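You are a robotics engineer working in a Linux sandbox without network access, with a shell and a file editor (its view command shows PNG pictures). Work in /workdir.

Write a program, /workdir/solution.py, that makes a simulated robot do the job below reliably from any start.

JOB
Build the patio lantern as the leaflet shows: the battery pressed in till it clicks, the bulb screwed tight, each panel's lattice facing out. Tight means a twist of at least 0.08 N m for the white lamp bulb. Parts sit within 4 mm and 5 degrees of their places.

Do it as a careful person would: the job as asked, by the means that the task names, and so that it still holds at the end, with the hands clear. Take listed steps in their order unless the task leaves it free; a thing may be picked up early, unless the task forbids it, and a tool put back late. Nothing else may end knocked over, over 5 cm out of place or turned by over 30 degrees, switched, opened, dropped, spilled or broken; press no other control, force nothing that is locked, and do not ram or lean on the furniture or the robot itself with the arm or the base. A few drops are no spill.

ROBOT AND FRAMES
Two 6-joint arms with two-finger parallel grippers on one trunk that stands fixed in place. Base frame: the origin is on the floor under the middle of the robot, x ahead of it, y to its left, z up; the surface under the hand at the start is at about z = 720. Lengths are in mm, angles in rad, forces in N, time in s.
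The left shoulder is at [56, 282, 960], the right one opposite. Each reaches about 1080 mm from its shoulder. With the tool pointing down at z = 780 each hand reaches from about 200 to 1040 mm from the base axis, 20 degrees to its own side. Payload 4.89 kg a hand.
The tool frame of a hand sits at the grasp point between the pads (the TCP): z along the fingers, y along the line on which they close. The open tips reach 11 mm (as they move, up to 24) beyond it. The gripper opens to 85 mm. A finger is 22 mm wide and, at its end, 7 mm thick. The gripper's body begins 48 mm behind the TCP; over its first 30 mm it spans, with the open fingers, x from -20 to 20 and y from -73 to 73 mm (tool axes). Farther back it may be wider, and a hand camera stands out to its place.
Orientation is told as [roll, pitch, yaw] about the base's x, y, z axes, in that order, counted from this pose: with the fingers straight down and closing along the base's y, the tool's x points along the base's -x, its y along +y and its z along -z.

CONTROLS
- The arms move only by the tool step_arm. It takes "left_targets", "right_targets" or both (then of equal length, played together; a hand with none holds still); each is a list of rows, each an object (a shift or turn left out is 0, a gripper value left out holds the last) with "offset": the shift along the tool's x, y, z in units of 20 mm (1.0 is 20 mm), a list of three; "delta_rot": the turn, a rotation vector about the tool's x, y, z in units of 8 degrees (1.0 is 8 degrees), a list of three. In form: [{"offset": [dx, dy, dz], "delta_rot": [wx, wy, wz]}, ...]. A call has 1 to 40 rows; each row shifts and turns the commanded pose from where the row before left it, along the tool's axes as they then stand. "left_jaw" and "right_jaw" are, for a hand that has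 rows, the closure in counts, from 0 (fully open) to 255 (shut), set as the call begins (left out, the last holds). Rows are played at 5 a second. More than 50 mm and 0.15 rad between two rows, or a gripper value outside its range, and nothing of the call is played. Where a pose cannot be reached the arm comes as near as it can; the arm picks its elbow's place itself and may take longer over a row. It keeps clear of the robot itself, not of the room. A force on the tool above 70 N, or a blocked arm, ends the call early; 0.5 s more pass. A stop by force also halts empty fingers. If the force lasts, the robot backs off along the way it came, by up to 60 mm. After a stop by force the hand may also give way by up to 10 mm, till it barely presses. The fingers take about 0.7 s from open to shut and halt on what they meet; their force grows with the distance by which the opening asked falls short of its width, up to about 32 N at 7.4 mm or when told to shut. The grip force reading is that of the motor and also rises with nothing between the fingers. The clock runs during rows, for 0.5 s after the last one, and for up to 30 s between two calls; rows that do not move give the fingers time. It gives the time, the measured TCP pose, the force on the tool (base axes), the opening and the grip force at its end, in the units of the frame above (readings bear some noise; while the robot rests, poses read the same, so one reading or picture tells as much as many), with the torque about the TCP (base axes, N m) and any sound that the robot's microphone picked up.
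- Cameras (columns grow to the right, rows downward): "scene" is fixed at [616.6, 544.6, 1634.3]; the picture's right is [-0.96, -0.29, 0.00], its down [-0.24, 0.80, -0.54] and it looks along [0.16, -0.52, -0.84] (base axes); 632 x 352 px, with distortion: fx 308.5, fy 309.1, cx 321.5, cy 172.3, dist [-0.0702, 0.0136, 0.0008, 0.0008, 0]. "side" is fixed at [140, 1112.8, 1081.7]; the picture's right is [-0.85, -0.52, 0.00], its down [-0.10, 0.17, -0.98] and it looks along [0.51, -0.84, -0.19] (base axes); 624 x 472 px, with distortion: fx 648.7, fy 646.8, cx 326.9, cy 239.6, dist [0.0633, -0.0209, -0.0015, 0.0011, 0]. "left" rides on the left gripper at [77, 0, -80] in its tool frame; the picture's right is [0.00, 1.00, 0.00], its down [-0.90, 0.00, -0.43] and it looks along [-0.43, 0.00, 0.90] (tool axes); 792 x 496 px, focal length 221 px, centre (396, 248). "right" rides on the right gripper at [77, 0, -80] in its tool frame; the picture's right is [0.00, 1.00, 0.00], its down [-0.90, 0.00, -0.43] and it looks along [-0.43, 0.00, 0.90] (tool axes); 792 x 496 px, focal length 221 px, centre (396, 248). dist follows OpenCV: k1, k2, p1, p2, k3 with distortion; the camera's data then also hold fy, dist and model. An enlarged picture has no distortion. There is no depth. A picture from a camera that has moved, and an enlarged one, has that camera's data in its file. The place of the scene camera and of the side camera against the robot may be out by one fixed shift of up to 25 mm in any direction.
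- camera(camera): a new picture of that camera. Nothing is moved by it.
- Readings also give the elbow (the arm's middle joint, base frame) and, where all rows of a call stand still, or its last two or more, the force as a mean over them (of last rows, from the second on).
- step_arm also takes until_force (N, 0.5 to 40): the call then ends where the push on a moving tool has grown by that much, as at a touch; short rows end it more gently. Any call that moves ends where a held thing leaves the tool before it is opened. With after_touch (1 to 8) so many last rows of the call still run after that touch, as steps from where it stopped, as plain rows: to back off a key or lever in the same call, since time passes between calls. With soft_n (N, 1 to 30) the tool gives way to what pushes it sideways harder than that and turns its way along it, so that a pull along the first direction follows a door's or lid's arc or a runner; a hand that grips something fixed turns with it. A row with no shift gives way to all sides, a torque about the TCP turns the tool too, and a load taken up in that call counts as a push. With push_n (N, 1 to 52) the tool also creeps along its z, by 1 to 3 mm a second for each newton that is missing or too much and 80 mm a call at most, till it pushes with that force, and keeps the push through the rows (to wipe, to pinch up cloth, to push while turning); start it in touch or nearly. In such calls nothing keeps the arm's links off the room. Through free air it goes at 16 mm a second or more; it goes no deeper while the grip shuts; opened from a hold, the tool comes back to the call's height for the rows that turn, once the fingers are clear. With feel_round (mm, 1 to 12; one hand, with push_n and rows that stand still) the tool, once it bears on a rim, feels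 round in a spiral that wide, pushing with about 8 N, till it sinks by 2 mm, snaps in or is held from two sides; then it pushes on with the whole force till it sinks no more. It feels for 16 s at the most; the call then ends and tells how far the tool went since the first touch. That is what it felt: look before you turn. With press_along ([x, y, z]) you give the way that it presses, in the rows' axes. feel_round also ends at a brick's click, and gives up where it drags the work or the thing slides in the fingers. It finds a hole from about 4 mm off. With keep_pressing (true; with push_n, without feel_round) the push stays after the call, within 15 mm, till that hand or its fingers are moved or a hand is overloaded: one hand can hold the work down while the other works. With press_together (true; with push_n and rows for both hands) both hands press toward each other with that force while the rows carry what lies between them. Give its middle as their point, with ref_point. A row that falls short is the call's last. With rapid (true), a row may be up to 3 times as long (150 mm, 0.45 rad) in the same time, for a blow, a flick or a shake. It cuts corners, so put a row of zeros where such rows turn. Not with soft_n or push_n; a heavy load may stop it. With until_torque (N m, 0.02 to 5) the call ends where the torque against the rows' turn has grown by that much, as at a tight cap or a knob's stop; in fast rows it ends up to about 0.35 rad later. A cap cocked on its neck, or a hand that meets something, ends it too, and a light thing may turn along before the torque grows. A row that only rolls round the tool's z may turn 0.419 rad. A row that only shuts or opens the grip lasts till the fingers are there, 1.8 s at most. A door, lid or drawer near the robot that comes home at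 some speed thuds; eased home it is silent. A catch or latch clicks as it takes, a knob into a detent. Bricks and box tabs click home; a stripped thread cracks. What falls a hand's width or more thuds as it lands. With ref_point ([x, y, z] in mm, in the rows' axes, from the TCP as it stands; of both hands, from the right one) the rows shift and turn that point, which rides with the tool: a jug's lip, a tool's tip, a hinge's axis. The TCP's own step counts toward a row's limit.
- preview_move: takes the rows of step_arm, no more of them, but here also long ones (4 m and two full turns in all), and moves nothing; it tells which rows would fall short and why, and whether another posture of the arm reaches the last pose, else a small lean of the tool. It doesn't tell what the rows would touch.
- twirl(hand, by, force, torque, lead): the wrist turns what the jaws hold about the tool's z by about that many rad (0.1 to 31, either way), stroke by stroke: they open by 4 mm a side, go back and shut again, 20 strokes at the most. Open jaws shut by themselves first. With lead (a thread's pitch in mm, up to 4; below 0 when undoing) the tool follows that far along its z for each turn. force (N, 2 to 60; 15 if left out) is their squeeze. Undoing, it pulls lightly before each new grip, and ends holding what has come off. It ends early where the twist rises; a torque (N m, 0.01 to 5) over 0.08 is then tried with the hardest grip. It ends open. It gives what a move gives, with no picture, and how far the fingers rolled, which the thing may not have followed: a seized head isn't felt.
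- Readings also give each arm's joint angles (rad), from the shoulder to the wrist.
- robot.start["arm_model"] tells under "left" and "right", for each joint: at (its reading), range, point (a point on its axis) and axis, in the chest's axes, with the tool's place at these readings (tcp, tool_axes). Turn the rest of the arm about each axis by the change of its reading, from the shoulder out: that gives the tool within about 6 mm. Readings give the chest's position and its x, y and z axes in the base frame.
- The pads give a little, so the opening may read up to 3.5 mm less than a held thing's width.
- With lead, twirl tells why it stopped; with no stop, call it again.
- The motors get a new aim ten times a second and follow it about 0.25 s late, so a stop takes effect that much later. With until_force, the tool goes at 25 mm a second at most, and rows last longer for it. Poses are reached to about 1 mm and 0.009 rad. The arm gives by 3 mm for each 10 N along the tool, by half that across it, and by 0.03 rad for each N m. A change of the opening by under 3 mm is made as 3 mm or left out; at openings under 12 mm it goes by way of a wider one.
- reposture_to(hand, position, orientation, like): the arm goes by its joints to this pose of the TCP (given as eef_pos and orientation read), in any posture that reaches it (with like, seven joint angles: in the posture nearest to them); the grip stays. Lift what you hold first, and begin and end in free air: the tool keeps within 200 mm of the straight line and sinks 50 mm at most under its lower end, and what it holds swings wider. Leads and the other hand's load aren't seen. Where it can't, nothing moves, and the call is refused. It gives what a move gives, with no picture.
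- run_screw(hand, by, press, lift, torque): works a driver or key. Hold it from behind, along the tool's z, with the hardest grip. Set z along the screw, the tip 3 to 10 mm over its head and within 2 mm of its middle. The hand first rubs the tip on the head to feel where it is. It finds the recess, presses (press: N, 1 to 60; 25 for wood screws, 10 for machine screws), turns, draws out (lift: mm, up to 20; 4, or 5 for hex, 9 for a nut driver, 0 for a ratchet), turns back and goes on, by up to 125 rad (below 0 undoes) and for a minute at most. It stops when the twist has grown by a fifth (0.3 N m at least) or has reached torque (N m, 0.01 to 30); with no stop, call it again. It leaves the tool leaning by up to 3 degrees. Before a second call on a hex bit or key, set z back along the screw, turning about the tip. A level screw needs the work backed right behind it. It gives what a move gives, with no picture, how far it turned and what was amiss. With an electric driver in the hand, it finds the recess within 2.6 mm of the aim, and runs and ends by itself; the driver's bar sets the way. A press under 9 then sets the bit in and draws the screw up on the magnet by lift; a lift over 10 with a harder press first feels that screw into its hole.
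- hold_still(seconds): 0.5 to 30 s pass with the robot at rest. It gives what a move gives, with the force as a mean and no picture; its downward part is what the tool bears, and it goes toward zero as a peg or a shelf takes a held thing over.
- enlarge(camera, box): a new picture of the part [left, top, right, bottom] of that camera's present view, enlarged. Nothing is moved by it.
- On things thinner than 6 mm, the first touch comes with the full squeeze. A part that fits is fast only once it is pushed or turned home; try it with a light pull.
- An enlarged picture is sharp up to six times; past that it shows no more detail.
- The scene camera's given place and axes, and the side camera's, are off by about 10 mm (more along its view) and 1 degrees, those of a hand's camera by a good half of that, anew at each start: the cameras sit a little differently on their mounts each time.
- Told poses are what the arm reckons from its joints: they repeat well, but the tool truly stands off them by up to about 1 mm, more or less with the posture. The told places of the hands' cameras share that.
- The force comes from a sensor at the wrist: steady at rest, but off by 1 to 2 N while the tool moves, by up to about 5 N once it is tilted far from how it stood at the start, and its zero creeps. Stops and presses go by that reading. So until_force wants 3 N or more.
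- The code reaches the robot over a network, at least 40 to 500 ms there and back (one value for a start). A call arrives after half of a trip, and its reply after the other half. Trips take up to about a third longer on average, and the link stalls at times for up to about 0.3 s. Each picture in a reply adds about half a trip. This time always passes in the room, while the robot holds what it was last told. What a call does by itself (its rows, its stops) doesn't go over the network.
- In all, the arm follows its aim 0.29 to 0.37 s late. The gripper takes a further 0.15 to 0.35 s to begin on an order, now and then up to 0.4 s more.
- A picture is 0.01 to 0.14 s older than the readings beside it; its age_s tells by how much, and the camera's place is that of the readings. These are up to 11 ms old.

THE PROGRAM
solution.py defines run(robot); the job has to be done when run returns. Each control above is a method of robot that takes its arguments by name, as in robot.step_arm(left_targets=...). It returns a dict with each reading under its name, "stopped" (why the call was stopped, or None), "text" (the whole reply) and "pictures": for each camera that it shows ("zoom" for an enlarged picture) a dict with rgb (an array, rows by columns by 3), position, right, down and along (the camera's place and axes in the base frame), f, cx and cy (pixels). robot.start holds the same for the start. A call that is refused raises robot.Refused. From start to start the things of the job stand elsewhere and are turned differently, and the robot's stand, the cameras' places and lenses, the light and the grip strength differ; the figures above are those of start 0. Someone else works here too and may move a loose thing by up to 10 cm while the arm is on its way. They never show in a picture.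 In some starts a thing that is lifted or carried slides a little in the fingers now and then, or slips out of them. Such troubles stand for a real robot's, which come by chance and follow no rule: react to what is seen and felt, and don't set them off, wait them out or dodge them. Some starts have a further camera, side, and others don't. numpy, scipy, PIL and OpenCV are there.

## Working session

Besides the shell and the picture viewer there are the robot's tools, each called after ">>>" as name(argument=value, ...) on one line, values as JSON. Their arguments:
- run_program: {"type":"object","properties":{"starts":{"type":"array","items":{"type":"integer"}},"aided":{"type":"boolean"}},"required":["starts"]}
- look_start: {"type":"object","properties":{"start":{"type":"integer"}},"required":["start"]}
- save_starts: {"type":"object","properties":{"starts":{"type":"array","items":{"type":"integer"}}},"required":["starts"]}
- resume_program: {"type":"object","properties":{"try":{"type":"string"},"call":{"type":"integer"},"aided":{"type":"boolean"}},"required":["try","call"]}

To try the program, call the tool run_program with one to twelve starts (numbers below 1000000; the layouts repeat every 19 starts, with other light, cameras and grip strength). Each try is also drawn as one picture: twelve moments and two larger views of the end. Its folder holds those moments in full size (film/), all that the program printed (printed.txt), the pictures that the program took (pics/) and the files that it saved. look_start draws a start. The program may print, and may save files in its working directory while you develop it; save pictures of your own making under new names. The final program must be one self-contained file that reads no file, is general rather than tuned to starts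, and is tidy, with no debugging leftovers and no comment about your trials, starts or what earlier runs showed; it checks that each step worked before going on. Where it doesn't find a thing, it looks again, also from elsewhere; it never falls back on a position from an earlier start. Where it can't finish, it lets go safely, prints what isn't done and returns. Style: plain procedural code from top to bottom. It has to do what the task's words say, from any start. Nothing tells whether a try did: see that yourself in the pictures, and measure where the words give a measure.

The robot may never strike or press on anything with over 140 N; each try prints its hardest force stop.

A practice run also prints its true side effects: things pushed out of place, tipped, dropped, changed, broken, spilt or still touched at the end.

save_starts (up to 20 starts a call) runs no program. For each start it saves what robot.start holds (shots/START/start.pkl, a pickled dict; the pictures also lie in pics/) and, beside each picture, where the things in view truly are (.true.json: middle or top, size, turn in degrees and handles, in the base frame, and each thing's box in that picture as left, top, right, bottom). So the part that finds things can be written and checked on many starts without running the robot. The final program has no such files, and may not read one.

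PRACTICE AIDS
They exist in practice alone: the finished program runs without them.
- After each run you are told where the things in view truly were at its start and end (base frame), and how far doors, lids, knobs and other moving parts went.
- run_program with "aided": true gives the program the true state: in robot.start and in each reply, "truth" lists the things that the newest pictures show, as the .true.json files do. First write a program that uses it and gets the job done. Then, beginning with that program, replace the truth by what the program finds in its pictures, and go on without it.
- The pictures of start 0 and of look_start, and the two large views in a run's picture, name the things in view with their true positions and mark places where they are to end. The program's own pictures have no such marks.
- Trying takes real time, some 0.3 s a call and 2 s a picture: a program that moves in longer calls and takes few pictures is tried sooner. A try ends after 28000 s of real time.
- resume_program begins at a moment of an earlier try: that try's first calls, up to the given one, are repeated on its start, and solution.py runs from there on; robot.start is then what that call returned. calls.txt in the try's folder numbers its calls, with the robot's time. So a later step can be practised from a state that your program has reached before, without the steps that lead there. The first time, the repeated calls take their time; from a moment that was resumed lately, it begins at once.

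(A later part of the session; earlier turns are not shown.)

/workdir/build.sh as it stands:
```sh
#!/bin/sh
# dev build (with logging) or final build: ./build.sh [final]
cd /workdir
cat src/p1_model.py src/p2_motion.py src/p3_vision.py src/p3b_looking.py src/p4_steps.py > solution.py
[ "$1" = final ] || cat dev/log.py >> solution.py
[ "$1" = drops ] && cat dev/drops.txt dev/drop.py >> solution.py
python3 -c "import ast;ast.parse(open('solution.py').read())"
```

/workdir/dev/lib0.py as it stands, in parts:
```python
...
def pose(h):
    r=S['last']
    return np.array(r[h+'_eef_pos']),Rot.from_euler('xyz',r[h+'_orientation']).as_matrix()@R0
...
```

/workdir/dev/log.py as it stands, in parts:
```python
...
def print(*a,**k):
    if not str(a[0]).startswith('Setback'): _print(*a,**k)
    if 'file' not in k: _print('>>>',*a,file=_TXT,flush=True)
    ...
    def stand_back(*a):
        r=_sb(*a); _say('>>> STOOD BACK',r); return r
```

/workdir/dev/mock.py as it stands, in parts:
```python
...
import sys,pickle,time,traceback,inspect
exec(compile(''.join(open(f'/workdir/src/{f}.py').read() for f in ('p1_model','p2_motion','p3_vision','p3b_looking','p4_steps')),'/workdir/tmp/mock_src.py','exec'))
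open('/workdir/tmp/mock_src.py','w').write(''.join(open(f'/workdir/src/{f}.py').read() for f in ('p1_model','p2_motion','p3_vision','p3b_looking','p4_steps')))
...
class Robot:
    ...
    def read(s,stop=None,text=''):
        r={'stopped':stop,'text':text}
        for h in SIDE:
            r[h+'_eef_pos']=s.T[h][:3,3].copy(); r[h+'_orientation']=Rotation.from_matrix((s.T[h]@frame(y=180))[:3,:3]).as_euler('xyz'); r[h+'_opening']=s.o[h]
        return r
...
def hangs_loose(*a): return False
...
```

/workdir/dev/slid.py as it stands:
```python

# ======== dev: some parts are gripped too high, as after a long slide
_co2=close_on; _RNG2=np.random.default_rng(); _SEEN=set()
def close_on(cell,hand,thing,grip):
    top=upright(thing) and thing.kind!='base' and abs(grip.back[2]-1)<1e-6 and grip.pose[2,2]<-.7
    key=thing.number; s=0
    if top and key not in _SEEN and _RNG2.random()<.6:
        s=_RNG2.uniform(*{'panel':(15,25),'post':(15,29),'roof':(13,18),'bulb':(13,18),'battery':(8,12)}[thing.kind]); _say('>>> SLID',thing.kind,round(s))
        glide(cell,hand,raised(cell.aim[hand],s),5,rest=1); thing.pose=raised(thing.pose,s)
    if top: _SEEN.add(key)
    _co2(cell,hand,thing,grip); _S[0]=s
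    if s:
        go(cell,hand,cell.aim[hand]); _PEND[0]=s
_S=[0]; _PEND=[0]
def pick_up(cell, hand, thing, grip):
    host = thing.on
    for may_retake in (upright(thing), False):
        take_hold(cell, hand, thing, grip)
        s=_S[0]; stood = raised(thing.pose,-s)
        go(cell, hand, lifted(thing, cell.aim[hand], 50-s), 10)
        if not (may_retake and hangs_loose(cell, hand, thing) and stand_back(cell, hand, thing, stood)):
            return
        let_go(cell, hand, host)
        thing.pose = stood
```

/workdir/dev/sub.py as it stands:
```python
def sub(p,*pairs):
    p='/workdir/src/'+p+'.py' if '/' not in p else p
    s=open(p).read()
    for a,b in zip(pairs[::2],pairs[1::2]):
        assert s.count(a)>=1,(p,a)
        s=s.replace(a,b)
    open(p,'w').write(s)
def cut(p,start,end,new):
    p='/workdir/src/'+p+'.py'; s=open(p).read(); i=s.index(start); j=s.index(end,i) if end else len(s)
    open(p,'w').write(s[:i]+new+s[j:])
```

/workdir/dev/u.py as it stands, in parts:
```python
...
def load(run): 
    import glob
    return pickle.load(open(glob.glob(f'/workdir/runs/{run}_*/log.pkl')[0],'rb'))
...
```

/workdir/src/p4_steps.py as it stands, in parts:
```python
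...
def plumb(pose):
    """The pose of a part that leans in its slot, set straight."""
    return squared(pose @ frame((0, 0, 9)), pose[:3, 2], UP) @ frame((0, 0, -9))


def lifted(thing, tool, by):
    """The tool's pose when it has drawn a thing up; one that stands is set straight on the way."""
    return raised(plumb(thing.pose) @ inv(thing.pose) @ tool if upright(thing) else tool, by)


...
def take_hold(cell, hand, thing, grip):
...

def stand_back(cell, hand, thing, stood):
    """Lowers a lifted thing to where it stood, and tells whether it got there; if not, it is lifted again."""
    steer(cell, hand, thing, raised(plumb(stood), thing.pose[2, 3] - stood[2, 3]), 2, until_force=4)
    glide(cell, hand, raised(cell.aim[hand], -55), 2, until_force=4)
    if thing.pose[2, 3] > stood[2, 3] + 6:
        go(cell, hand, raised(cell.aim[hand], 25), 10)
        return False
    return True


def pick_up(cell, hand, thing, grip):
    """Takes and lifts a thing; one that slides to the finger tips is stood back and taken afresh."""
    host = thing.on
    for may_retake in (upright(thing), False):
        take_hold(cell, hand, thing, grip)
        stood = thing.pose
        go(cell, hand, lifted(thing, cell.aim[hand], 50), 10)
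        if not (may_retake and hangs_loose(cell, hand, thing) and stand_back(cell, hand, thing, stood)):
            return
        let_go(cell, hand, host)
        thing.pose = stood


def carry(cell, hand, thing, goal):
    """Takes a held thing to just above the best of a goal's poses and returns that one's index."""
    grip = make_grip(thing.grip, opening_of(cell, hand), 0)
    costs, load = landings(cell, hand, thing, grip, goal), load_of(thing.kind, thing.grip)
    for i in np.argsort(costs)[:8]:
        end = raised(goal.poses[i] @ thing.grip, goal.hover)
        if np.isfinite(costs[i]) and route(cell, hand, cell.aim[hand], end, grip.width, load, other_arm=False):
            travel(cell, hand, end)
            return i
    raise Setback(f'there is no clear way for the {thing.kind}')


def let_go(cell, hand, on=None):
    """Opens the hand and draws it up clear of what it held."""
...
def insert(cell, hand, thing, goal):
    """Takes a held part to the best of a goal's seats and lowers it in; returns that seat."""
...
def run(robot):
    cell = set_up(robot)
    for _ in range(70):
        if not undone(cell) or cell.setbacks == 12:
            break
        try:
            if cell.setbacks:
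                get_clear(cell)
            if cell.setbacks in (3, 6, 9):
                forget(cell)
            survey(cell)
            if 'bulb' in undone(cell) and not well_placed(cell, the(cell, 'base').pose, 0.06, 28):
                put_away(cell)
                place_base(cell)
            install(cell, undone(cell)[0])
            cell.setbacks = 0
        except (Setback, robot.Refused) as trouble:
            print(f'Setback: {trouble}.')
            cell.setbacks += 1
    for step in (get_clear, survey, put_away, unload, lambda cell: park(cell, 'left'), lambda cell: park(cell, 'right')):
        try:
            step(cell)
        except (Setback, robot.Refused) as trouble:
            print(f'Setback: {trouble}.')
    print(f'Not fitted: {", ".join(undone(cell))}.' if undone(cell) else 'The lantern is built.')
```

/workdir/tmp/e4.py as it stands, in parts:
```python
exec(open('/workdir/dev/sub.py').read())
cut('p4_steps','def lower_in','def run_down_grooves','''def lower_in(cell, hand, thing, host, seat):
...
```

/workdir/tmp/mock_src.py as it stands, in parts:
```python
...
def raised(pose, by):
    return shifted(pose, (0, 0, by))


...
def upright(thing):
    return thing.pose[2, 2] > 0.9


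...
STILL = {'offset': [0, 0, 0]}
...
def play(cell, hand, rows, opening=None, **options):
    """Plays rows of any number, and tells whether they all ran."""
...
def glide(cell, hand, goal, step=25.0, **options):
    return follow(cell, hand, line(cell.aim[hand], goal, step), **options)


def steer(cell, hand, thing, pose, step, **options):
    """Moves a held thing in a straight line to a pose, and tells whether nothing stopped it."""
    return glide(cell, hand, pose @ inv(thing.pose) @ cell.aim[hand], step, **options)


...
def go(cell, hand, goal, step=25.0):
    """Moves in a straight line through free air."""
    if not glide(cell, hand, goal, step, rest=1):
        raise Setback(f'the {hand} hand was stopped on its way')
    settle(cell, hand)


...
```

```bash
cd /workdir; for s in 56 57 58 59 60 61; do echo -n "$s: "; grep '>>>' runs/024_start$s/trace.txt | sed 's/>>> //;s/STOOD BACK/SB/;s/Setback: //' | tr '\n' ';'; echo; done; python3 - <<'EOF'
import re,glob
import numpy as np
# the fits right after the lift
for f in sorted(glob.glob('/workdir/runs/024_start*/trace.txt')):
    L=open(f).read().split('\n'); out=[]
    for i,l in enumerate(L):
        if 'pick_up/go/glide' in l:
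            for k in range(i+1,i+7):
                m=re.match(r'\s+fit \[\d+, \d+\] (\w+) ([\d.]+) d=\[(.*?)\]',L[k])
                if m: out.append(f"{m[1][:3]} {m[2]} {np.linalg.norm([float(x) for x in m[3].split()]):.0f}"); break
    print(f[-13:-10],' | '.join(out))
EOF
```

```text
56: SLID battery 12;LOOSE battery 13;SB True;SLID bulb 14;LOOSE bulb 13;SB True;SLID post 21;LOOSE post 20;SB False;SLID post 26;LOOSE post 24;SB True;SLID panel 19;SLID panel 24;LOOSE panel 23;SB True;SLID panel 16;LOOSE panel 17;SB True;SLID roof 15;LOOSE roof 15;SB True;The lantern is built.;
57: SLID post 23;LOOSE post 22;SB False;SLID panel 20;LOOSE panel 24;SB False;SLID panel 16;LOOSE panel 16;SB True;SLID roof 17;LOOSE roof 17;SB True;the fingers missed the roof.;The lantern is built.;
58: the battery is not where it was.;SLID battery 9;SLID bulb 13;LOOSE bulb 12;SB True;SLID post 17;LOOSE post 16;SB False;SLID panel 20;LOOSE panel 19;SB True;the panel is not where it was.;SLID panel 19;SLID panel 23;LOOSE panel 22;SB True;SLID roof 18;LOOSE roof 18;SB True;The lantern is built.;
59: the battery slipped out of the fingers.;SLID battery 10;SLID post 20;LOOSE post 21;SB True;SLID post 18;LOOSE post 19;SB True;SLID post 24;LOOSE post 24;SB True;SLID post 18;LOOSE post 18;SB True;SLID panel 25;LOOSE panel 24;SB True;SLID panel 15;LOOSE panel 15;SB True;SLID roof 14;LOOSE roof 14;SB True;The lantern is built.;
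60: SLID post 22;LOOSE post 24;SB True;SLID post 19;LOOSE post 18;SB True;SLID panel 22;SLID panel 15;LOOSE panel 16;SB True;SLID panel 24;LOOSE panel 24;SB True;SLID panel 23;LOOSE panel 23;SB True;SLID roof 14;LOOSE roof 15;SB True;The lantern is built.;
61: the base is not where it was.;SLID post 26;LOOSE post 25;SB True;SLID post 19;LOOSE post 17;SB True;SLID panel 21;LOOSE panel 23;SB True;the panel is not where it was.;SLID panel 20;LOOSE panel 22;SB False;SLID panel 18;LOOSE panel 20;SB True;SLID roof 14;LOOSE roof 13;SB True;The lantern is built.;
t56 bul 0.96 1 | bat 1.00 2 | bat 0.98 1 | bul 0.98 2 | pos 0.83 5 | pos 0.89 3 | pos 0.98 2 | pos 0.90 3 | pos 0.97 1 | pan 0.65 10 | pan 0.95 2 | pan 0.96 3 | pan 0.99 2 | roo 0.94 1
t57 bul 0.96 2 | bat 0.98 1 | bul 0.97 1 | pos 0.92 2 | pos 0.95 1 | pos 0.98 1 | pos 0.97 1 | pan 0.96 5 | pan 0.99 1 | pan 0.96 1 | pan 0.99 1 | pan 0.98 1 | roo 0.88 1 | roo 0.86 1
t58 bat 1.00 1 | bat 0.96 1 | bul 0.97 2 | bul 0.98 1 | bul 0.99 1 | pos 0.87 3 | pos 0.93 1 | pos 0.97 0 | pos 0.97 0 | pan 0.99 2 | pan 0.92 1 | pan 0.83 9 | pan 0.95 2 | pan 0.93 1 | pan 0.98 1 | roo 0.89 1
t59 bat 1.00 3 | bat 1.00 0 | bul 0.91 1 | bul 0.93 3 | bul 0.96 1 | pos 0.98 2 | pos 0.97 2 | pos 0.94 1 | pos 0.98 2 | pos 0.96 1 | pos 1.00 2 | pan 0.95 2 | pan 0.95 2 | pan 0.90 1 | pan 0.87 1 | roo 0.91 1
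t60 bat 1.00 1 | bul 0.99 1 | pos 0.98 3 | pos 0.98 1 | pos 1.00 1 | pos 1.00 2 | pan 0.91 12 | pan 0.96 1 | pan 0.94 1 | pan 1.00 1 | pan 0.98 1 | roo 0.94 1
t61 bul 0.94 1 | bat 1.00 1 | bat 1.00 1 | bul 0.96 2 | pos 1.00 2 | pos 0.98 1 | pos 0.96 1 | pos 1.00 1 | pos 0.99 1 | pos 0.95 1 | pan 0.99 2 | pan 0.87 2 | pan 1.00 1 | pan 0.85 3 | pan 0.87 2 | pan 0.99 1 | roo 0.97 1
```

```bash
cd /workdir && grep -B22 -A3 'fingers missed the roof' runs/024_start57/trace.txt | grep -v -e cand -e enlarge | cut -c1-190; echo; grep -B12 'panel is not where' runs/024_start58/trace.txt | grep -v -e cand -e enlarge| cut -c1-190; echo;  grep -B12 'panel is not where' runs/024_start61/trace.txt | grep -v -e cand -e enlarge| cut -c1-190; echo; grep -h -B6 'STOOD BACK False' runs/024_start5[678]/trace.txt | grep -v -e cand -e enlarge -e vote| cut -c1-170
```

```text
440 t=970 r take_hold/close_on/glide 5  [ 690.6 -292.9  794.7] F [0.9 1.4 0. ] o 47.9  
441 t=972 r close_on/close_on/set_jaws 2 {'right_jaw': 255} [ 690.6 -293.   794.3] F [ 0.4  1.  -0.1] o 24.0  
442 t=973 r close_on/go/glide 2  [ 690.6 -292.9  794.3] F [-1.   1.1  2.8] o 24.0 HELD roof d=[ 0.3 -0.4 16.5] tilt=0/0 
443 t=975 r pick_up/go/glide 5  [ 690.6 -292.8  827.4] F [-0.1  1.1 -1.9] o 24.0 HELD roof d=[ 1.2 -0.4 16.6] tilt=0/0 
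      fit [444, 445] roof 0.88 d=[ 1.2  0.3 -0.1] yaw=-0.3 tilt=0.2/0
>>> LOOSE roof 17
446 t=977 r stand_back/steer/glide 1 {'until_force': 4} [ 690.5 -292.8  827.4] F [ 0.1  0.9 -2.3] o 24.0 HELD roof d=[ 1.1 -0.2 -0.1] tilt=0/0 
447 t=981 r stand_back/stand_back/glide 28 {'until_force': 4} [ 690.6 -292.7  794.4] F [0.4 1.1 1.2] o 24.0 HELD roof d=[ 0.3 -0.4 -0.1] tilt=0/0 ["stopped in row 19 (right hand): the force 
>>> STOOD BACK True
448 t=983 r pick_up/let_go/set_jaws 2 {'right_jaw': 117} [ 690.6 -292.8  794.4] F [0.3 0.7 0.7] o 46.4  
449 t=985 r let_go/go/glide 5  [ 690.2 -292.8  839.7] F [ 1.2  1.2 -0.8] o 46.4  
450 t=986 r take_hold/reach_for/travel 4  [ 690.4 -292.8  959.2] F [ 0.5  0.9 -1.1] o 46.4  
451 t=988 r take_hold/reach_for/travel 2 {'right_jaw': 111} [ 690.4 -292.8  960.3] F [ 1.3  1.1 -0.8] o 46.4  
452 t=994 r take_hold/reach_for/travel 6 {'until_force': 15} [ 690.4 -292.6  827.8] F [0.2 0.4 0.5] o 46.4  
      fit [453] roof 1.00 d=[0.8 0.5 0. ] yaw=-0.5 tilt=0.0/0
454 t=996 r reach_for/go/glide 2  [ 690.3 -292.6  812.8] F [0.2 0.6 0.2] o 46.4  
455 t=997 r go/settle/glide 2  [ 691.4 -292.   812.9] F [0.1 0.7 0.6] o 46.4  
456 t=1000 r pick_up/take_hold/glide 8 {'until_force': 8} [ 691.2 -292.3  777.9] F [0.9 0.3 1. ] o 46.4  
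457 t=1002 r close_on/close_on/set_jaws 2 {'right_jaw': 255} [ 691.2 -292.3  777.9] F [0.4 0.7 1.1] o 0.0  
>>> Setback: the fingers missed the roof.
458 t=1003 r get_clear/set_jaws 2 {'right_jaw': 195} [ 691.2 -292.3  777.9] F [0.5 0.5 0.9] o 20.1  
459 t=1004 r get_clear 2  [ 691.2 -292.3  814.1] F [ 0.   1.2 -0.5] o 20.1  
left mount [-3.2 -4.   4.9] [-0.03, 0.03, -0.21]

>>> LOOSE panel 19
317 t=760 l stand_back/steer/glide 1 {'until_force': 4} [913.2 311.5 912.5] F [-0.4  1.1 -0.3] o 4.4 HELD panel d=[0.2 0.6 1.2] tilt=0/0 
318 t=764 l stand_back/stand_back/glide 28 {'until_force': 4} [912.9 311.4 881.8] F [-0.1  0.6  1.2] o 4.4 HELD panel d=[-0.1  0.7  0.5] tilt=0/0 ["stopped in row 18 (left hand): the force o
>>> STOOD BACK True
319 t=766 l pick_up/let_go/set_jaws 2 {'left_jaw': 176} [912.8 311.4 881.9] F [-0.3  0.6  0.4] o 26.0  
320 t=768 l let_go/go/glide 5  [913.2 311.7 927. ] F [-0.7  0.5  0.6] o 26.0  
321 t=769 l take_hold/reach_for/travel 1  [913.1 311.6 951.1] F [-0.6 -0.1 -0.1] o 26.0  
322 t=770 l take_hold/reach_for/travel 2 {'left_jaw': 170} [913.  302.3 960.3] F [-1.   1.  -0.3] o 28.9  
323 t=773 l take_hold/reach_for/travel 4 {'until_force': 15} [913.2 302.8 912.2] F [-1.   0.6  0.4] o 28.9  
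      fit [324] panel holder 0.77 d=[ 1.3 -0.8  0. ] yaw=-0.0 tilt=0.0/0
      fit [324] panel 0.26 d=[ -0.6 -14.6   0.2] yaw=-0.1 tilt=5.5/7
>>> Setback: the panel is not where it was.

>>> LOOSE panel 23
366 t=825 l stand_back/steer/glide 1 {'until_force': 4} [743.9 299.8 911.2] F [-0.6 -0.1 -0.2] o 4.5 HELD panel d=[-0.8  1.6 -1.3] tilt=0/0 
367 t=829 l stand_back/stand_back/glide 28 {'until_force': 4} [744.1 300.1 882.4] F [-1.  -0.5  0.5] o 4.5 HELD panel d=[-0.7  1.3 -2.1] tilt=0/0 ["stopped in row 17 (left hand): the force o
>>> STOOD BACK True
368 t=830 l pick_up/let_go/set_jaws 2 {'left_jaw': 176} [744.1 300.1 882.4] F [-1.1 -0.5  0. ] o 25.9  
369 t=832 l let_go/go/glide 5  [743.5 300.1 926.9] F [-0.7  0.  -1. ] o 25.9  
370 t=833 l take_hold/reach_for/travel 1  [743.5 300.  951.4] F [-0.8  0.4 -0.3] o 25.9  
371 t=834 l take_hold/reach_for/travel 2 {'left_jaw': 170} [739.4 290.5 959.2] F [-1.   0.7  0. ] o 28.8  
372 t=838 l take_hold/reach_for/travel 4 {'until_force': 15} [739.2 290.5 911.3] F [-1.3 -0.5  0.6] o 28.8  
      fit [373] panel holder 0.74 d=[ 0.6 -0.9  0.1] yaw=0.0 tilt=0.0/0
      fit [373] panel 0.56 d=[ -4.9 -12.6   0.4] yaw=0.4 tilt=3.9/7
>>> Setback: the panel is not where it was.

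      fit [230, 231] post 0.89 d=[-1.9  1.8  0.9] yaw=-0.3 tilt=1.3/0
>>> LOOSE post 20
232 t=671 r stand_back/steer/glide 1 {'until_force': 4} [ 907.3 -342.7  925. ] F [-0.2  0.4 -0.3] o 20.1 HELD post d=[-1.4  0.6  1. ] tilt=1/0 
233 t=673 r stand_back/stand_back/glide 28 {'until_force': 4} [ 907.1 -342.4  919.5] F [-0.2 -0.2  0.7] o 20.1 HELD post d=[-1.8  0.7  0.5] tilt=1/0 ["stopped in row 6 (r
234 t=675 r stand_back/go/glide 4  [ 906.9 -342.4  944.2] F [-0.2 -0.3 -0.5] o 20.1 HELD post d=[-1.9  0.9  0.2] tilt=1/0 
>>> STOOD BACK False
--
      fit [252, 253] post 0.97 d=[-0.5 -0.4  0.3] yaw=-0.3 tilt=0.7/0
>>> LOOSE post 22
254 t=644 r stand_back/steer/glide 1 {'until_force': 4} [ 924.9 -145.5  925.1] F [ 0.4  0.4 -0.5] o 20.1 HELD post d=[-0.4  0.3 -0.3] tilt=0/0 
255 t=646 r stand_back/stand_back/glide 28 {'until_force': 4} [ 925.  -145.4  919.3] F [ 0.8  0.4 -0.2] o 20.1 HELD post d=[-0.3  0.2 -0.1] tilt=0/0 ["stopped in row 5 (r
256 t=648 r stand_back/go/glide 4  [ 924.9 -145.5  945.1] F [ 1.1  0.7 -0.8] o 20.1 HELD post d=[-0.4  0.3 -0.3] tilt=0/0 
>>> STOOD BACK False
--
>>> LOOSE panel 24
289 t=706 l stand_back/steer/glide 1 {'until_force': 4} [928.6 432.5 911. ] F [ 0.1 -0.2 -0.1] o 4.4 HELD panel d=[ 2.9  0.5 -5. ] tilt=1/0 
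290 t=709 l stand_back/stand_back/glide 28 {'until_force': 4} [929.5 432.3 897.9] F [ 1.6 -0.4  0.5] o 4.4 HELD panel d=[ 2.9 -0.2 -5.1] tilt=1/0 ["stopped in row 10 (lef
291 t=711 l stand_back/go/glide 4  [928.7 431.7 923.6] F [ 0.7  0.5 -0.3] o 4.4 HELD panel d=[ 3.   0.3 -4.3] tilt=1/0 
>>> STOOD BACK False
--
      fit [198, 199] post 0.87 d=[0.  2.4 1. ] yaw=0.1 tilt=1.0/0
>>> LOOSE post 16
200 t=547 r stand_back/steer/glide 1 {'until_force': 4} [ 905.1 -291.4  925.6] F [-0.3 -0.3 -0.5] o 19.9 HELD post d=[-3.2 -0.2  1. ] tilt=1/0 
201 t=549 r stand_back/stand_back/glide 28 {'until_force': 4} [ 904.9 -291.6  916.5] F [ 0.1 -0.8  0.5] o 19.9 HELD post d=[-2.8  0.1  0.9] tilt=1/0 ["stopped in row 8 (r
202 t=550 r stand_back/go/glide 4  [ 904.8 -292.5  941. ] F [ 0.1 -0.6 -0.8] o 19.9 HELD post d=[-2.   0.4  1.3] tilt=1/0 
>>> STOOD BACK False
```

```bash
cd /workdir && grep -A40 'fingers missed the roof' runs/024_start57/trace.txt | grep -e roof | cut -c1-190 | head; python3 - <<'EOF'
import pickle,glob,sys
sys.path.insert(0,'/workdir')
from types import SimpleNamespace
for n in (453,):
    c,h,p,t=pickle.load(open(f'/workdir/runs/024_start57/v{n:04d}.pkl','rb')); print(n,t['lantern roof'][0]['centre'])
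for f in sorted(glob.glob('/workdir/runs/024_start57/v04[6-7]*.pkl'))[:3]:
    c,h,p,t=pickle.load(open(f,'rb')); print(f[-9:],t['lantern roof'][0]['centre'],t['lantern roof'][0]['yaw'])
EOF
```

```text
>>> Setback: the fingers missed the roof.
  roof lost
      look_round roof None [ 663.7 -355.3  720. ] [ 0.  0. 10.] d=[ 0.7  0.7 -0. ] yaw=-0.5 tilt=0.1/0 cpu 8
      fit [473] roof 1.00 d=[ 0.6  0.5 -0.1] yaw=-0.6 tilt=0.1/0
477 t=1052 r pick_up/go/glide 7  [ 664.1 -355.4  828.2] F [ 0.1  0.8 -2.1] o 24.0 HELD roof d=[ 1.5 -0.4 -0.4] tilt=0/0 
453 [690.0, -293.0, 748.0]
v0462.pkl [663.0, -356.0, 748.0] 13.0
v0464.pkl [663.0, -356.0, 748.0] 13.0
v0466.pkl [663.0, -356.0, 748.0] 13.0
```

```bash
cd /workdir && cat > tmp/ed.py <<'EOF'
exec(open('/workdir/dev/sub.py').read())
cut('p4_steps',"def stand_back(","def carry(",'''def stand_back(cell, hand, thing, stood):
    """Lowers a lifted thing to where it stood, and tells whether it got there; if not, it is lifted again."""
    steer(cell, hand, thing, raised(stood, thing.pose[2, 3] - stood[2, 3]), 2, until_force=4)
    glide(cell, hand, raised(cell.aim[hand], -55), 2, until_force=4)
    if thing.kind == 'post' and thing.pose[2, 3] > stood[2, 3] + 6:
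        play(cell, hand, [STILL] * 2, push_n=8, feel_round=4)
    if thing.pose[2, 3] > stood[2, 3] + 6:
        go(cell, hand, raised(cell.aim[hand], 25), 10)
        return False
    return True


def pick_up(cell, hand, thing, grip):
    """Takes and lifts a thing; one that slides to the finger tips is stood back and taken afresh."""
    host = thing.on
    for may_retake in (upright(thing), False):
        take_hold(cell, hand, thing, grip)
        stood = plumb(thing.pose)
        go(cell, hand, lifted(thing, cell.aim[hand], 50), 10)
        if not (may_retake and hangs_loose(cell, hand, thing) and stand_back(cell, hand, thing, stood)):
            return
        let_go(cell, hand, host)
        thing.pose = stood


''')
sub('/workdir/dev/slid.py',"stood = raised(thing.pose,-s)","stood = plumb(raised(thing.pose,-s))")
EOF
python3 tmp/ed.py; ./build.sh;  OMP_NUM_THREADS=1 python3 dev/mock.py drop:panel,post,bulb,battery 'range(19)' & OMP_NUM_THREADS=1 python3 dev/mock.py none 'range(19)'; wait; rm -rf runs/01[0-7]_start*/v0*.pkl
```

```text
none 19 of 19
drop:panel,post,bulb,battery 19 of 19
```

>>> run_program(starts=[62,63,64,65,66,67,68,69,70,71,72,73], aided=true)

```text
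start 62: the program ran to its end; ended at 1069 s after 483 calls; force stops 0; side effects: none; picture: runs/025_start62/film.png
truly, at the start (base frame, mm): lantern base middle [679.0, -66.0, 743.0], turned -81.0 degrees; grooved post middle [893.0, -254.0, 808.0], turned -79.0 degrees; grooved post middle [905.0, -314.0, 808.0], turned -79.0 degrees; grooved post middle [917.0, -375.0, 808.0], turned -79.0 degrees; grooved post middle [929.0, -436.0, 808.0], turned -79.0 degrees; lattice panel middle [695.0, 296.0, 797.0], turned 23.0 degrees; lattice panel middle [719.0, 240.0, 797.0], turned 23.0 degrees; lattice panel middle [742.0, 185.0, 797.0], turned 23.0 degrees; lattice panel middle [765.0, 130.0, 797.0], turned 23.0 degrees; lantern roof middle [712.0, -454.0, 748.0], turned 81.0 degrees; green battery pack middle [935.0, 193.0, 731.0], turned 35.0 degrees; white lamp bulb middle [890.0, -135.0, 738.0], turned -132.0 degrees; panel holder middle [729.0, 216.0, 734.0], turned 23.0 degrees; post holder middle [911.0, -345.0, 737.0], turned 11.0 degrees
truly, at the end (base frame, mm): lantern base middle [679.0, -67.0, 743.0], turned -82.0 degrees; grooved post middle [614.0, -17.0, 812.0], turned -82.0 degrees; grooved post middle [629.0, -132.0, 812.0], turned 7.0 degrees; grooved post middle [729.0, -2.0, 812.0], turned 7.0 degrees; grooved post middle [744.0, -117.0, 812.0], turned 8.0 degrees; lattice panel middle [737.0, -61.0, 819.0], turned 97.0 degrees; lattice panel middle [687.0, -125.0, 819.0], turned 7.0 degrees; lattice panel middle [671.0, -9.0, 819.0], turned -173.0 degrees; lattice panel middle [622.0, -74.0, 819.0], turned -83.0 degrees; lantern roof middle [679.0, -67.0, 907.0], turned 98.0 degrees; green battery pack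 middle [647.0, -71.0, 752.0], turned -83.0 degrees; white lamp bulb middle [691.0, -66.0, 793.0], turned 174.0 degrees
The lantern is built.

start 63: the program ran to its end; ended at 1457 s after 648 calls; force stops 0; side effects: none; picture: runs/025_start63/film.png
truly, at the start (base frame, mm): lantern base middle [735.0, 74.0, 743.0], turned -171.0 degrees; grooved post middle [840.0, -83.0, 808.0], turned -67.0 degrees; grooved post middle [864.0, -140.0, 808.0], turned -67.0 degrees; grooved post middle [889.0, -197.0, 808.0], turned -67.0 degrees; grooved post middle [913.0, -254.0, 808.0], turned -67.0 degrees; lattice panel middle [815.0, 436.0, 797.0], turned 10.0 degrees; lattice panel middle [825.0, 377.0, 797.0], turned 10.0 degrees; lattice panel middle [836.0, 318.0, 797.0], turned 10.0 degrees; lattice panel middle [847.0, 259.0, 797.0], turned 10.0 degrees; lantern roof middle [679.0, -215.0, 748.0], turned -94.0 degrees; green battery pack middle [636.0, 481.0, 731.0], turned 43.0 degrees; white lamp bulb middle [585.0, 248.0, 738.0], turned 14.0 degrees; panel holder middle [830.0, 352.0, 734.0], turned 10.0 degrees; post holder middle [877.0, -169.0, 737.0], turned 23.0 degrees
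truly, at the end (base frame, mm): lantern base middle [735.0, 74.0, 743.0], turned -172.0 degrees; grooved post middle [669.0, 124.0, 812.0], turned -82.0 degrees; grooved post middle [686.0, 9.0, 812.0], turned 9.0 degrees; grooved post middle [784.0, 140.0, 812.0], turned 9.0 degrees; grooved post middle [801.0, 25.0, 812.0], turned 8.0 degrees; lattice panel middle [792.0, 82.0, 819.0], turned 98.0 degrees; lattice panel middle [744.0, 18.0, 820.0], turned 8.0 degrees; lattice panel middle [726.0, 132.0, 819.0], turned -172.0 degrees; lattice panel middle [677.0, 67.0, 819.0], turned -82.0 degrees; lantern roof middle [735.0, 74.0, 907.0], turned -82.0 degrees; green battery pack middle [730.0, 106.0, 752.0], turned 8.0 degrees; white lamp bulb middle [737.0, 62.0, 793.0], turned -8.0 degrees
The lantern is built.

start 64: the program ran to its end; ended at 962 s after 470 calls; force stops 0; side effects: none; picture: runs/025_start64/film.png
truly, at the start (base frame, mm): lantern base middle [799.0, 32.0, 743.0], turned 75.0 degrees; grooved post middle [793.0, -128.0, 808.0], turned -89.0 degrees; grooved post middle [795.0, -190.0, 808.0], turned -89.0 degrees; grooved post middle [796.0, -252.0, 808.0], turned -89.0 degrees; grooved post middle [798.0, -314.0, 808.0], turned -89.0 degrees; lattice panel middle [727.0, 389.0, 797.0], turned 15.0 degrees; lattice panel middle [743.0, 331.0, 797.0], turned 15.0 degrees; lattice panel middle [758.0, 273.0, 797.0], turned 15.0 degrees; lattice panel middle [774.0, 215.0, 797.0], turned 15.0 degrees; lantern roof middle [636.0, -300.0, 748.0], turned -103.0 degrees; green battery pack middle [579.0, 300.0, 731.0], turned -33.0 degrees; white lamp bulb middle [582.0, 420.0, 738.0], turned 61.0 degrees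; panel holder middle [749.0, 306.0, 734.0], turned 15.0 degrees; post holder middle [796.0, -221.0, 737.0], turned 1.0 degrees; leaflet middle [1021.0, 38.0, 853.0], turned -91.0 degrees
truly, at the end (base frame, mm): lantern base middle [757.0, 32.0, 743.0], turned 93.0 degrees; grooved post middle [695.0, 87.0, 812.0], turned -87.0 degrees; grooved post middle [701.0, -29.0, 812.0], turned -177.0 degrees; grooved post middle [812.0, 93.0, 812.0], turned -177.0 degrees; grooved post middle [817.0, -23.0, 812.0], turned 3.0 degrees; lattice panel middle [815.0, 35.0, 819.0], turned 93.0 degrees; lattice panel middle [759.0, -27.0, 819.0], turned 3.0 degrees; lattice panel middle [753.0, 90.0, 819.0], turned -177.0 degrees; lattice panel middle [698.0, 30.0, 819.0], turned -87.0 degrees; lantern roof middle [756.0, 32.0, 907.0], turned -87.0 degrees; green battery pack middle [788.0, 34.0, 752.0], turned -87.0 degrees; white lamp bulb middle [745.0, 31.0, 793.0], turned 29.0 degrees
The lantern is built.

start 65: the program ran to its end; ended at 1013 s after 433 calls; force stops 0; side effects: none; picture: runs/025_start65/film.png
truly, at the start (base frame, mm): lantern base middle [832.0, -62.0, 743.0], turned 81.0 degrees; grooved post middle [815.0, -276.0, 808.0], turned -69.0 degrees; grooved post middle [837.0, -334.0, 808.0], turned -69.0 degrees; grooved post middle [859.0, -392.0, 808.0], turned -69.0 degrees; grooved post middle [881.0, -450.0, 808.0], turned -69.0 degrees; lattice panel middle [805.0, 303.0, 797.0], turned -7.0 degrees; lattice panel middle [797.0, 244.0, 797.0], turned -7.0 degrees; lattice panel middle [789.0, 184.0, 797.0], turned -7.0 degrees; lattice panel middle [781.0, 125.0, 797.0], turned -7.0 degrees; lantern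 roof middle [638.0, -329.0, 748.0], turned -103.0 degrees; green battery pack middle [611.0, 243.0, 731.0], turned 144.0 degrees; white lamp bulb middle [633.0, 133.0, 738.0], turned 54.0 degrees; panel holder middle [794.0, 218.0, 734.0], turned -7.0 degrees; post holder middle [848.0, -363.0, 737.0], turned 21.0 degrees
truly, at the end (base frame, mm): lantern base middle [732.0, -48.0, 743.0], turned 88.0 degrees; grooved post middle [815.0, -276.0, 808.0], turned -69.0 degrees; grooved post middle [837.0, -334.0, 808.0], turned -69.0 degrees; grooved post middle [859.0, -392.0, 808.0], turned -69.0 degrees; grooved post middle [881.0, -450.0, 808.0], turned -69.0 degrees; lattice panel middle [805.0, 303.0, 797.0], turned -7.0 degrees; lattice panel middle [797.0, 244.0, 797.0], turned -7.0 degrees; lattice panel middle [789.0, 184.0, 797.0], turned -7.0 degrees; lattice panel middle [781.0, 125.0, 797.0], turned -7.0 degrees; lantern roof middle [638.0, -329.0, 748.0], turned -103.0 degrees; green battery pack middle [85.0, -206.0, 57.0], turned 165.0 degrees; white lamp bulb middle [633.0, 133.0, 738.0], turned 54.0 degrees
Not fitted: battery, bulb, post, post, post, post, panel, panel, panel, panel, roof.

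start 66: the program ran to its end; ended at 1107 s after 487 calls; force stops 0; side effects: none; picture: runs/025_start66/film.png
truly, at the start (base frame, mm): lantern base middle [918.0, -27.0, 743.0], turned 161.0 degrees; grooved post middle [874.0, -212.0, 808.0], turned -69.0 degrees; grooved post middle [897.0, -270.0, 808.0], turned -69.0 degrees; grooved post middle [919.0, -328.0, 808.0], turned -69.0 degrees; grooved post middle [941.0, -386.0, 808.0], turned -69.0 degrees; lattice panel middle [864.0, 385.0, 797.0], turned 8.0 degrees; lattice panel middle [872.0, 326.0, 797.0], turned 8.0 degrees; lattice panel middle [880.0, 266.0, 797.0], turned 8.0 degrees; lattice panel middle [888.0, 207.0, 797.0], turned 8.0 degrees; lantern roof middle [687.0, -89.0, 748.0], turned 113.0 degrees; green battery pack middle [660.0, 106.0, 731.0], turned -19.0 degrees; white lamp bulb middle [672.0, 332.0, 738.0], turned 118.0 degrees
truly, at the end (base frame, mm): lantern base middle [755.0, 45.0, 743.0], turned 137.0 degrees; grooved post middle [672.0, 42.0, 812.0], turned -44.0 degrees; grooved post middle [751.0, 127.0, 812.0], turned 47.0 degrees; grooved post middle [758.0, -37.0, 812.0], turned 47.0 degrees; grooved post middle [837.0, 48.0, 812.0], turned 47.0 degrees; lattice panel middle [797.0, 5.0, 819.0], turned 47.0 degrees; lattice panel middle [795.0, 88.0, 819.0], turned 137.0 degrees; lattice panel middle [715.0, 2.0, 819.0], turned -43.0 degrees; lattice panel middle [712.0, 85.0, 819.0], turned -132.0 degrees; lantern roof middle [755.0, 45.0, 907.0], turned 138.0 degrees; green battery pack middle [776.0, 69.0, 752.0], turned 137.0 degrees; white lamp bulb middle [746.0, 36.0, 793.0], turned 101.0 degrees
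The lantern is built.

start 67: the program ran to its end; ended at 1286 s after 507 calls; force stops 0; side effects: none; picture: runs/025_start67/film.png
truly, at the start (base frame, mm): lantern base middle [844.0, -37.0, 743.0], turned 56.0 degrees; grooved post middle [859.0, -238.0, 808.0], turned -67.0 degrees; grooved post middle [883.0, -295.0, 808.0], turned -67.0 degrees; grooved post middle [908.0, -352.0, 808.0], turned -67.0 degrees; grooved post middle [932.0, -409.0, 808.0], turned -67.0 degrees; lattice panel middle [832.0, 313.0, 797.0], turned -6.0 degrees; lattice panel middle [826.0, 254.0, 797.0], turned -6.0 degrees; lattice panel middle [820.0, 194.0, 797.0], turned -6.0 degrees; lattice panel middle [814.0, 134.0, 797.0], turned -6.0 degrees; lantern roof middle [695.0, -288.0, 748.0], turned -84.0 degrees; green battery pack middle [629.0, 82.0, 731.0], turned 124.0 degrees; white lamp bulb middle [630.0, -27.0, 738.0], turned -99.0 degrees; post holder middle [896.0, -323.0, 737.0], turned 23.0 degrees
truly, at the end (base frame, mm): lantern base middle [723.0, -35.0, 743.0], turned 40.0 degrees; grooved post middle [641.0, -28.0, 812.0], turned -50.0 degrees; grooved post middle [716.0, -117.0, 812.0], turned 40.0 degrees; grooved post middle [730.0, 47.0, 812.0], turned 40.0 degrees; grooved post middle [805.0, -42.0, 812.0], turned 40.0 degrees; lattice panel middle [768.0, 2.0, 819.0], turned 130.0 degrees; lattice panel middle [760.0, -80.0, 819.0], turned 41.0 degrees; lattice panel middle [686.0, 10.0, 819.0], turned -140.0 degrees; lattice panel middle [679.0, -73.0, 819.0], turned -50.0 degrees; lantern roof middle [723.0, -35.0, 907.0], turned -50.0 degrees; green battery pack middle [744.0, -59.0, 752.0], turned -139.0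 degrees; white lamp bulb middle [715.0, -26.0, 793.0], turned 42.0 degrees
The lantern is built.

start 68: the program ran to its end; ended at 968 s after 444 calls; force stops 0; side effects: none; picture: runs/025_start68/film.png
truly, at the start (base frame, mm): lantern base middle [745.0, 39.0, 743.0], turned 169.0 degrees; grooved post middle [719.0, -167.0, 808.0], turned -73.0 degrees; grooved post middle [738.0, -226.0, 808.0], turned -73.0 degrees; grooved post middle [756.0, -285.0, 808.0], turned -73.0 degrees; grooved post middle [775.0, -344.0, 808.0], turned -73.0 degrees; lattice panel middle [729.0, 375.0, 797.0], turned -14.0 degrees; lattice panel middle [714.0, 317.0, 797.0], turned -14.0 degrees; lattice panel middle [700.0, 259.0, 797.0], turned -14.0 degrees; lattice panel middle [686.0, 201.0, 797.0], turned -14.0 degrees; lantern roof middle [569.0, -266.0, 748.0], turned 87.0 degrees; green battery pack middle [548.0, 427.0, 731.0], turned 4.0 degrees; white lamp bulb middle [456.0, 314.0, 738.0], turned 44.0 degrees; panel holder middle [708.0, 292.0, 734.0], turned -14.0 degrees; post holder middle [747.0, -255.0, 737.0], turned 17.0 degrees; leaflet middle [966.0, 89.0, 853.0], turned -91.0 degrees
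truly, at the end (base frame, mm): lantern base middle [702.0, 26.0, 743.0], turned 167.0 degrees; grooved post middle [632.0, -17.0, 812.0], turned -102.0 degrees; grooved post middle [658.0, 96.0, 812.0], turned -13.0 degrees; grooved post middle [745.0, -44.0, 812.0], turned -13.0 degrees; grooved post middle [772.0, 69.0, 812.0], turned -14.0 degrees; lattice panel middle [758.0, 12.0, 820.0], turned 77.0 degrees; lattice panel middle [715.0, 83.0, 820.0], turned 167.0 degrees; lattice panel middle [689.0, -31.0, 819.0], turned -13.0 degrees; lattice panel middle [645.0, 40.0, 820.0], turned -103.0 degrees; lantern roof middle [702.0, 25.0, 907.0], turned 77.0 degrees; green battery pack middle [709.0, 57.0, 752.0], turned -13.0 degrees; white lamp bulb middle [699.0, 14.0, 793.0], turned 47.0 degrees
The lantern is built.

start 69: the program ran to its end; ended at 1119 s after 450 calls; force stops 0; side effects: none; picture: runs/025_start69/film.png
truly, at the start (base frame, mm): lantern base middle [750.0, -47.0, 743.0], turned -83.0 degrees; grooved post middle [829.0, -249.0, 808.0], turned -112.0 degrees; grooved post middle [805.0, -307.0, 808.0], turned -112.0 degrees; grooved post middle [782.0, -364.0, 808.0], turned -112.0 degrees; grooved post middle [759.0, -422.0, 808.0], turned -112.0 degrees; lattice panel middle [761.0, 295.0, 797.0], turned 11.0 degrees; lattice panel middle [772.0, 236.0, 797.0], turned 11.0 degrees; lattice panel middle [783.0, 177.0, 797.0], turned 11.0 degrees; lattice panel middle [794.0, 118.0, 797.0], turned 11.0 degrees; lantern roof middle [602.0, -253.0, 748.0], turned 99.0 degrees; green battery pack middle [609.0, 115.0, 731.0], turned -67.0 degrees; white lamp bulb middle [565.0, 285.0, 738.0], turned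 -143.0 degrees; panel holder middle [777.0, 211.0, 734.0], turned 11.0 degrees
truly, at the end (base frame, mm): lantern base middle [749.0, -47.0, 743.0], turned -86.0 degrees; grooved post middle [688.0, 8.0, 812.0], turned -86.0 degrees; grooved post middle [695.0, -109.0, 812.0], turned -175.0 degrees; grooved post middle [804.0, 15.0, 812.0], turned -176.0 degrees; grooved post middle [811.0, -101.0, 812.0], turned -177.0 degrees; lattice panel middle [807.0, -44.0, 819.0], turned 93.0 degrees; lattice panel middle [753.0, -105.0, 819.0], turned 3.0 degrees; lattice panel middle [746.0, 11.0, 819.0], turned -177.0 degrees; lattice panel middle [691.0, -50.0, 819.0], turned -86.0 degrees; lantern roof middle [750.0, -47.0, 907.0], turned 93.0 degrees; green battery pack middle [717.0, -49.0, 752.0], turned 93.0 degrees; white lamp bulb middle [761.0, -46.0, 793.0], turned 31.0 degrees
The lantern is built.

start 70: the program ran to its end; ended at 1056 s after 511 calls; force stops 0; side effects: none; picture: runs/025_start70/film.png
truly, at the start (base frame, mm): lantern base middle [829.0, -26.0, 743.0], turned -118.0 degrees; grooved post middle [975.0, -198.0, 808.0], turned -117.0 degrees; grooved post middle [947.0, -254.0, 808.0], turned -117.0 degrees; grooved post middle [918.0, -309.0, 808.0], turned -117.0 degrees; grooved post middle [890.0, -364.0, 808.0], turned -117.0 degrees; lattice panel middle [890.0, 353.0, 797.0], turned -12.0 degrees; lattice panel middle [877.0, 295.0, 797.0], turned -12.0 degrees; lattice panel middle [865.0, 236.0, 797.0], turned -12.0 degrees; lattice panel middle [852.0, 177.0, 797.0], turned -12.0 degrees; lantern roof middle [726.0, -271.0, 748.0], turned -97.0 degrees; green battery pack middle [669.0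, 293.0, 731.0], turned 101.0 degrees; white lamp bulb middle [643.0, 117.0, 738.0], turned -135.0 degrees; post holder middle [933.0, -281.0, 737.0], turned -27.0 degrees; panel holder middle [872.0, 269.0, 734.0], turned -12.0 degrees
truly, at the end (base frame, mm): lantern base middle [736.0, 13.0, 743.0], turned -126.0 degrees; grooved post middle [655.0, 0.0, 812.0], turned -36.0 degrees; grooved post middle [723.0, 94.0, 812.0], turned -126.0 degrees; grooved post middle [749.0, -68.0, 812.0], turned -128.0 degrees; grooved post middle [817.0, 26.0, 812.0], turned -127.0 degrees; lattice panel middle [783.0, -22.0, 819.0], turned 54.0 degrees; lattice panel middle [769.0, 60.0, 819.0], turned 144.0 degrees; lattice panel middle [702.0, -33.0, 819.0], turned -36.0 degrees; lattice panel middle [689.0, 48.0, 819.0], turned -126.0 degrees; lantern roof middle [736.0, 12.0, 907.0], turned -36.0 degrees; green battery pack middle [710.0, 32.0, 752.0], turned -126.0 degrees; white lamp bulb middle [746.0, 6.0, 793.0], turned 117.0 degrees
The lantern is built.

start 71: the program ran to its end; ended at 997 s after 472 calls; force stops 0; side effects: none; picture: runs/025_start71/film.png
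truly, at the start (base frame, mm): lantern base middle [696.0, 22.0, 743.0], turned -13.0 degrees; grooved post middle [800.0, -166.0, 808.0], turned -110.0 degrees; grooved post middle [778.0, -224.0, 808.0], turned -110.0 degrees; grooved post middle [757.0, -282.0, 808.0], turned -110.0 degrees; grooved post middle [735.0, -340.0, 808.0], turned -110.0 degrees; lattice panel middle [768.0, 385.0, 797.0], turned -20.0 degrees; lattice panel middle [748.0, 329.0, 797.0], turned -20.0 degrees; lattice panel middle [728.0, 272.0, 797.0], turned -20.0 degrees; lattice panel middle [708.0, 216.0, 797.0], turned -20.0 degrees; lantern roof middle [559.0, -254.0, 748.0], turned 125.0 degrees; green battery pack middle [540.0, 300.0, 731.0], turned 87.0 degrees; white lamp bulb middle [529.0, 416.0, 738.0], turned -81.0 degrees; panel holder middle [739.0, 304.0, 734.0], turned -20.0 degrees; post holder middle [767.0, -253.0, 737.0], turned -20.0 degrees
truly, at the end (base frame, mm): lantern base middle [696.0, 22.0, 743.0], turned -13.0 degrees; grooved post middle [626.0, -22.0, 812.0], turned -103.0 degrees; grooved post middle [652.0, 91.0, 812.0], turned 167.0 degrees; grooved post middle [739.0, -48.0, 812.0], turned 167.0 degrees; grooved post middle [765.0, 65.0, 812.0], turned 167.0 degrees; lattice panel middle [752.0, 9.0, 819.0], turned 77.0 degrees; lattice panel middle [709.0, 78.0, 819.0], turned 167.0 degrees; lattice panel middle [682.0, -35.0, 819.0], turned -13.0 degrees; lattice panel middle [638.0, 34.0, 819.0], turned -103.0 degrees; lantern roof middle [696.0, 21.0, 907.0], turned 77.0 degrees; green battery pack middle [688.0, -9.0, 752.0], turned 167.0 degrees; white lamp bulb middle [698.0, 33.0, 793.0], turned 6.0 degrees
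The lantern is built.

start 72: the program ran to its end; ended at 1013 s after 459 calls; force stops 0; side effects: none; picture: runs/025_start72/film.png
truly, at the start (base frame, mm): lantern base middle [772.0, -74.0, 743.0], turned -172.0 degrees; grooved post middle [850.0, -278.0, 808.0], turned -88.0 degrees; grooved post middle [853.0, -339.0, 808.0], turned -88.0 degrees; grooved post middle [855.0, -401.0, 808.0], turned -88.0 degrees; grooved post middle [858.0, -463.0, 808.0], turned -88.0 degrees; lattice panel middle [893.0, 249.0, 797.0], turned -30.0 degrees; lattice panel middle [863.0, 197.0, 797.0], turned -30.0 degrees; lattice panel middle [833.0, 145.0, 797.0], turned -30.0 degrees; lattice panel middle [804.0, 93.0, 797.0], turned -30.0 degrees; lantern roof middle [632.0, -320.0, 748.0], turned 177.0 degrees; green battery pack middle [576.0, 217.0, 731.0], turned 93.0 degrees; white lamp bulb middle [637.0, -106.0, 738.0], turned -10.0 degrees; post holder middle [854.0, -370.0, 737.0], turned 2.0 degrees; panel holder middle [850.0, 175.0, 734.0], turned -30.0 degrees
truly, at the end (base frame, mm): lantern base middle [701.0, -73.0, 743.0], turned -176.0 degrees; grooved post middle [639.0, -19.0, 812.0], turned -86.0 degrees; grooved post middle [647.0, -135.0, 812.0], turned 3.0 degrees; grooved post middle [755.0, -12.0, 812.0], turned 3.0 degrees; grooved post middle [762.0, -128.0, 812.0], turned 3.0 degrees; lattice panel middle [758.0, -70.0, 820.0], turned 93.0 degrees; lattice panel middle [704.0, -131.0, 819.0], turned 4.0 degrees; lattice panel middle [698.0, -16.0, 819.0], turned -176.0 degrees; lattice panel middle [643.0, -77.0, 819.0], turned -86.0 degrees; lantern roof middle [701.0, -74.0, 907.0], turned -176.0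 degrees; green battery pack middle [699.0, -41.0, 752.0], turned -177.0 degrees; white lamp bulb middle [702.0, -85.0, 793.0], turned 103.0 degrees
The lantern is built.

start 73: the program ran to its end; ended at 1188 s after 548 calls; force stops 0; side effects: none; picture: runs/025_start73/film.png
truly, at the start (base frame, mm): lantern base middle [804.0, -84.0, 743.0], turned -87.0 degrees; grooved post middle [971.0, -249.0, 808.0], turned -109.0 degrees; grooved post middle [950.0, -308.0, 808.0], turned -109.0 degrees; grooved post middle [930.0, -366.0, 808.0], turned -109.0 degrees; grooved post middle [910.0, -425.0, 808.0], turned -109.0 degrees; lattice panel middle [823.0, 275.0, 797.0], turned 19.0 degrees; lattice panel middle [843.0, 219.0, 797.0], turned 19.0 degrees; lattice panel middle [863.0, 162.0, 797.0], turned 19.0 degrees; lattice panel middle [883.0, 105.0, 797.0], turned 19.0 degrees; lantern roof middle [739.0, -356.0, 748.0], turned 93.0 degrees; green battery pack middle [701.0, 144.0, 731.0], turned 107.0 degrees; white lamp bulb middle [602.0, 16.0, 738.0], turned 154.0 degrees; panel holder middle [851.0, 194.0, 734.0], turned 19.0 degrees
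truly, at the end (base frame, mm): lantern base middle [705.0, -36.0, 743.0], turned -83.0 degrees; grooved post middle [641.0, 14.0, 812.0], turned -82.0 degrees; grooved post middle [655.0, -101.0, 812.0], turned -173.0 degrees; grooved post middle [756.0, 28.0, 812.0], turned -173.0 degrees; grooved post middle [770.0, -87.0, 812.0], turned -173.0 degrees; lattice panel middle [764.0, -30.0, 819.0], turned 97.0 degrees; lattice panel middle [712.0, -94.0, 819.0], turned 7.0 degrees; lattice panel middle [699.0, 21.0, 819.0], turned -173.0 degrees; lattice panel middle [649.0, -44.0, 819.0], turned -83.0 degrees; lantern roof middle [706.0, -37.0, 907.0], turned 97.0 degrees; green battery pack middle [674.0, -40.0, 752.0], turned 96.0 degrees; white lamp bulb middle [717.0, -35.0, 793.0], turned 92.0 degrees
The lantern is built.
```

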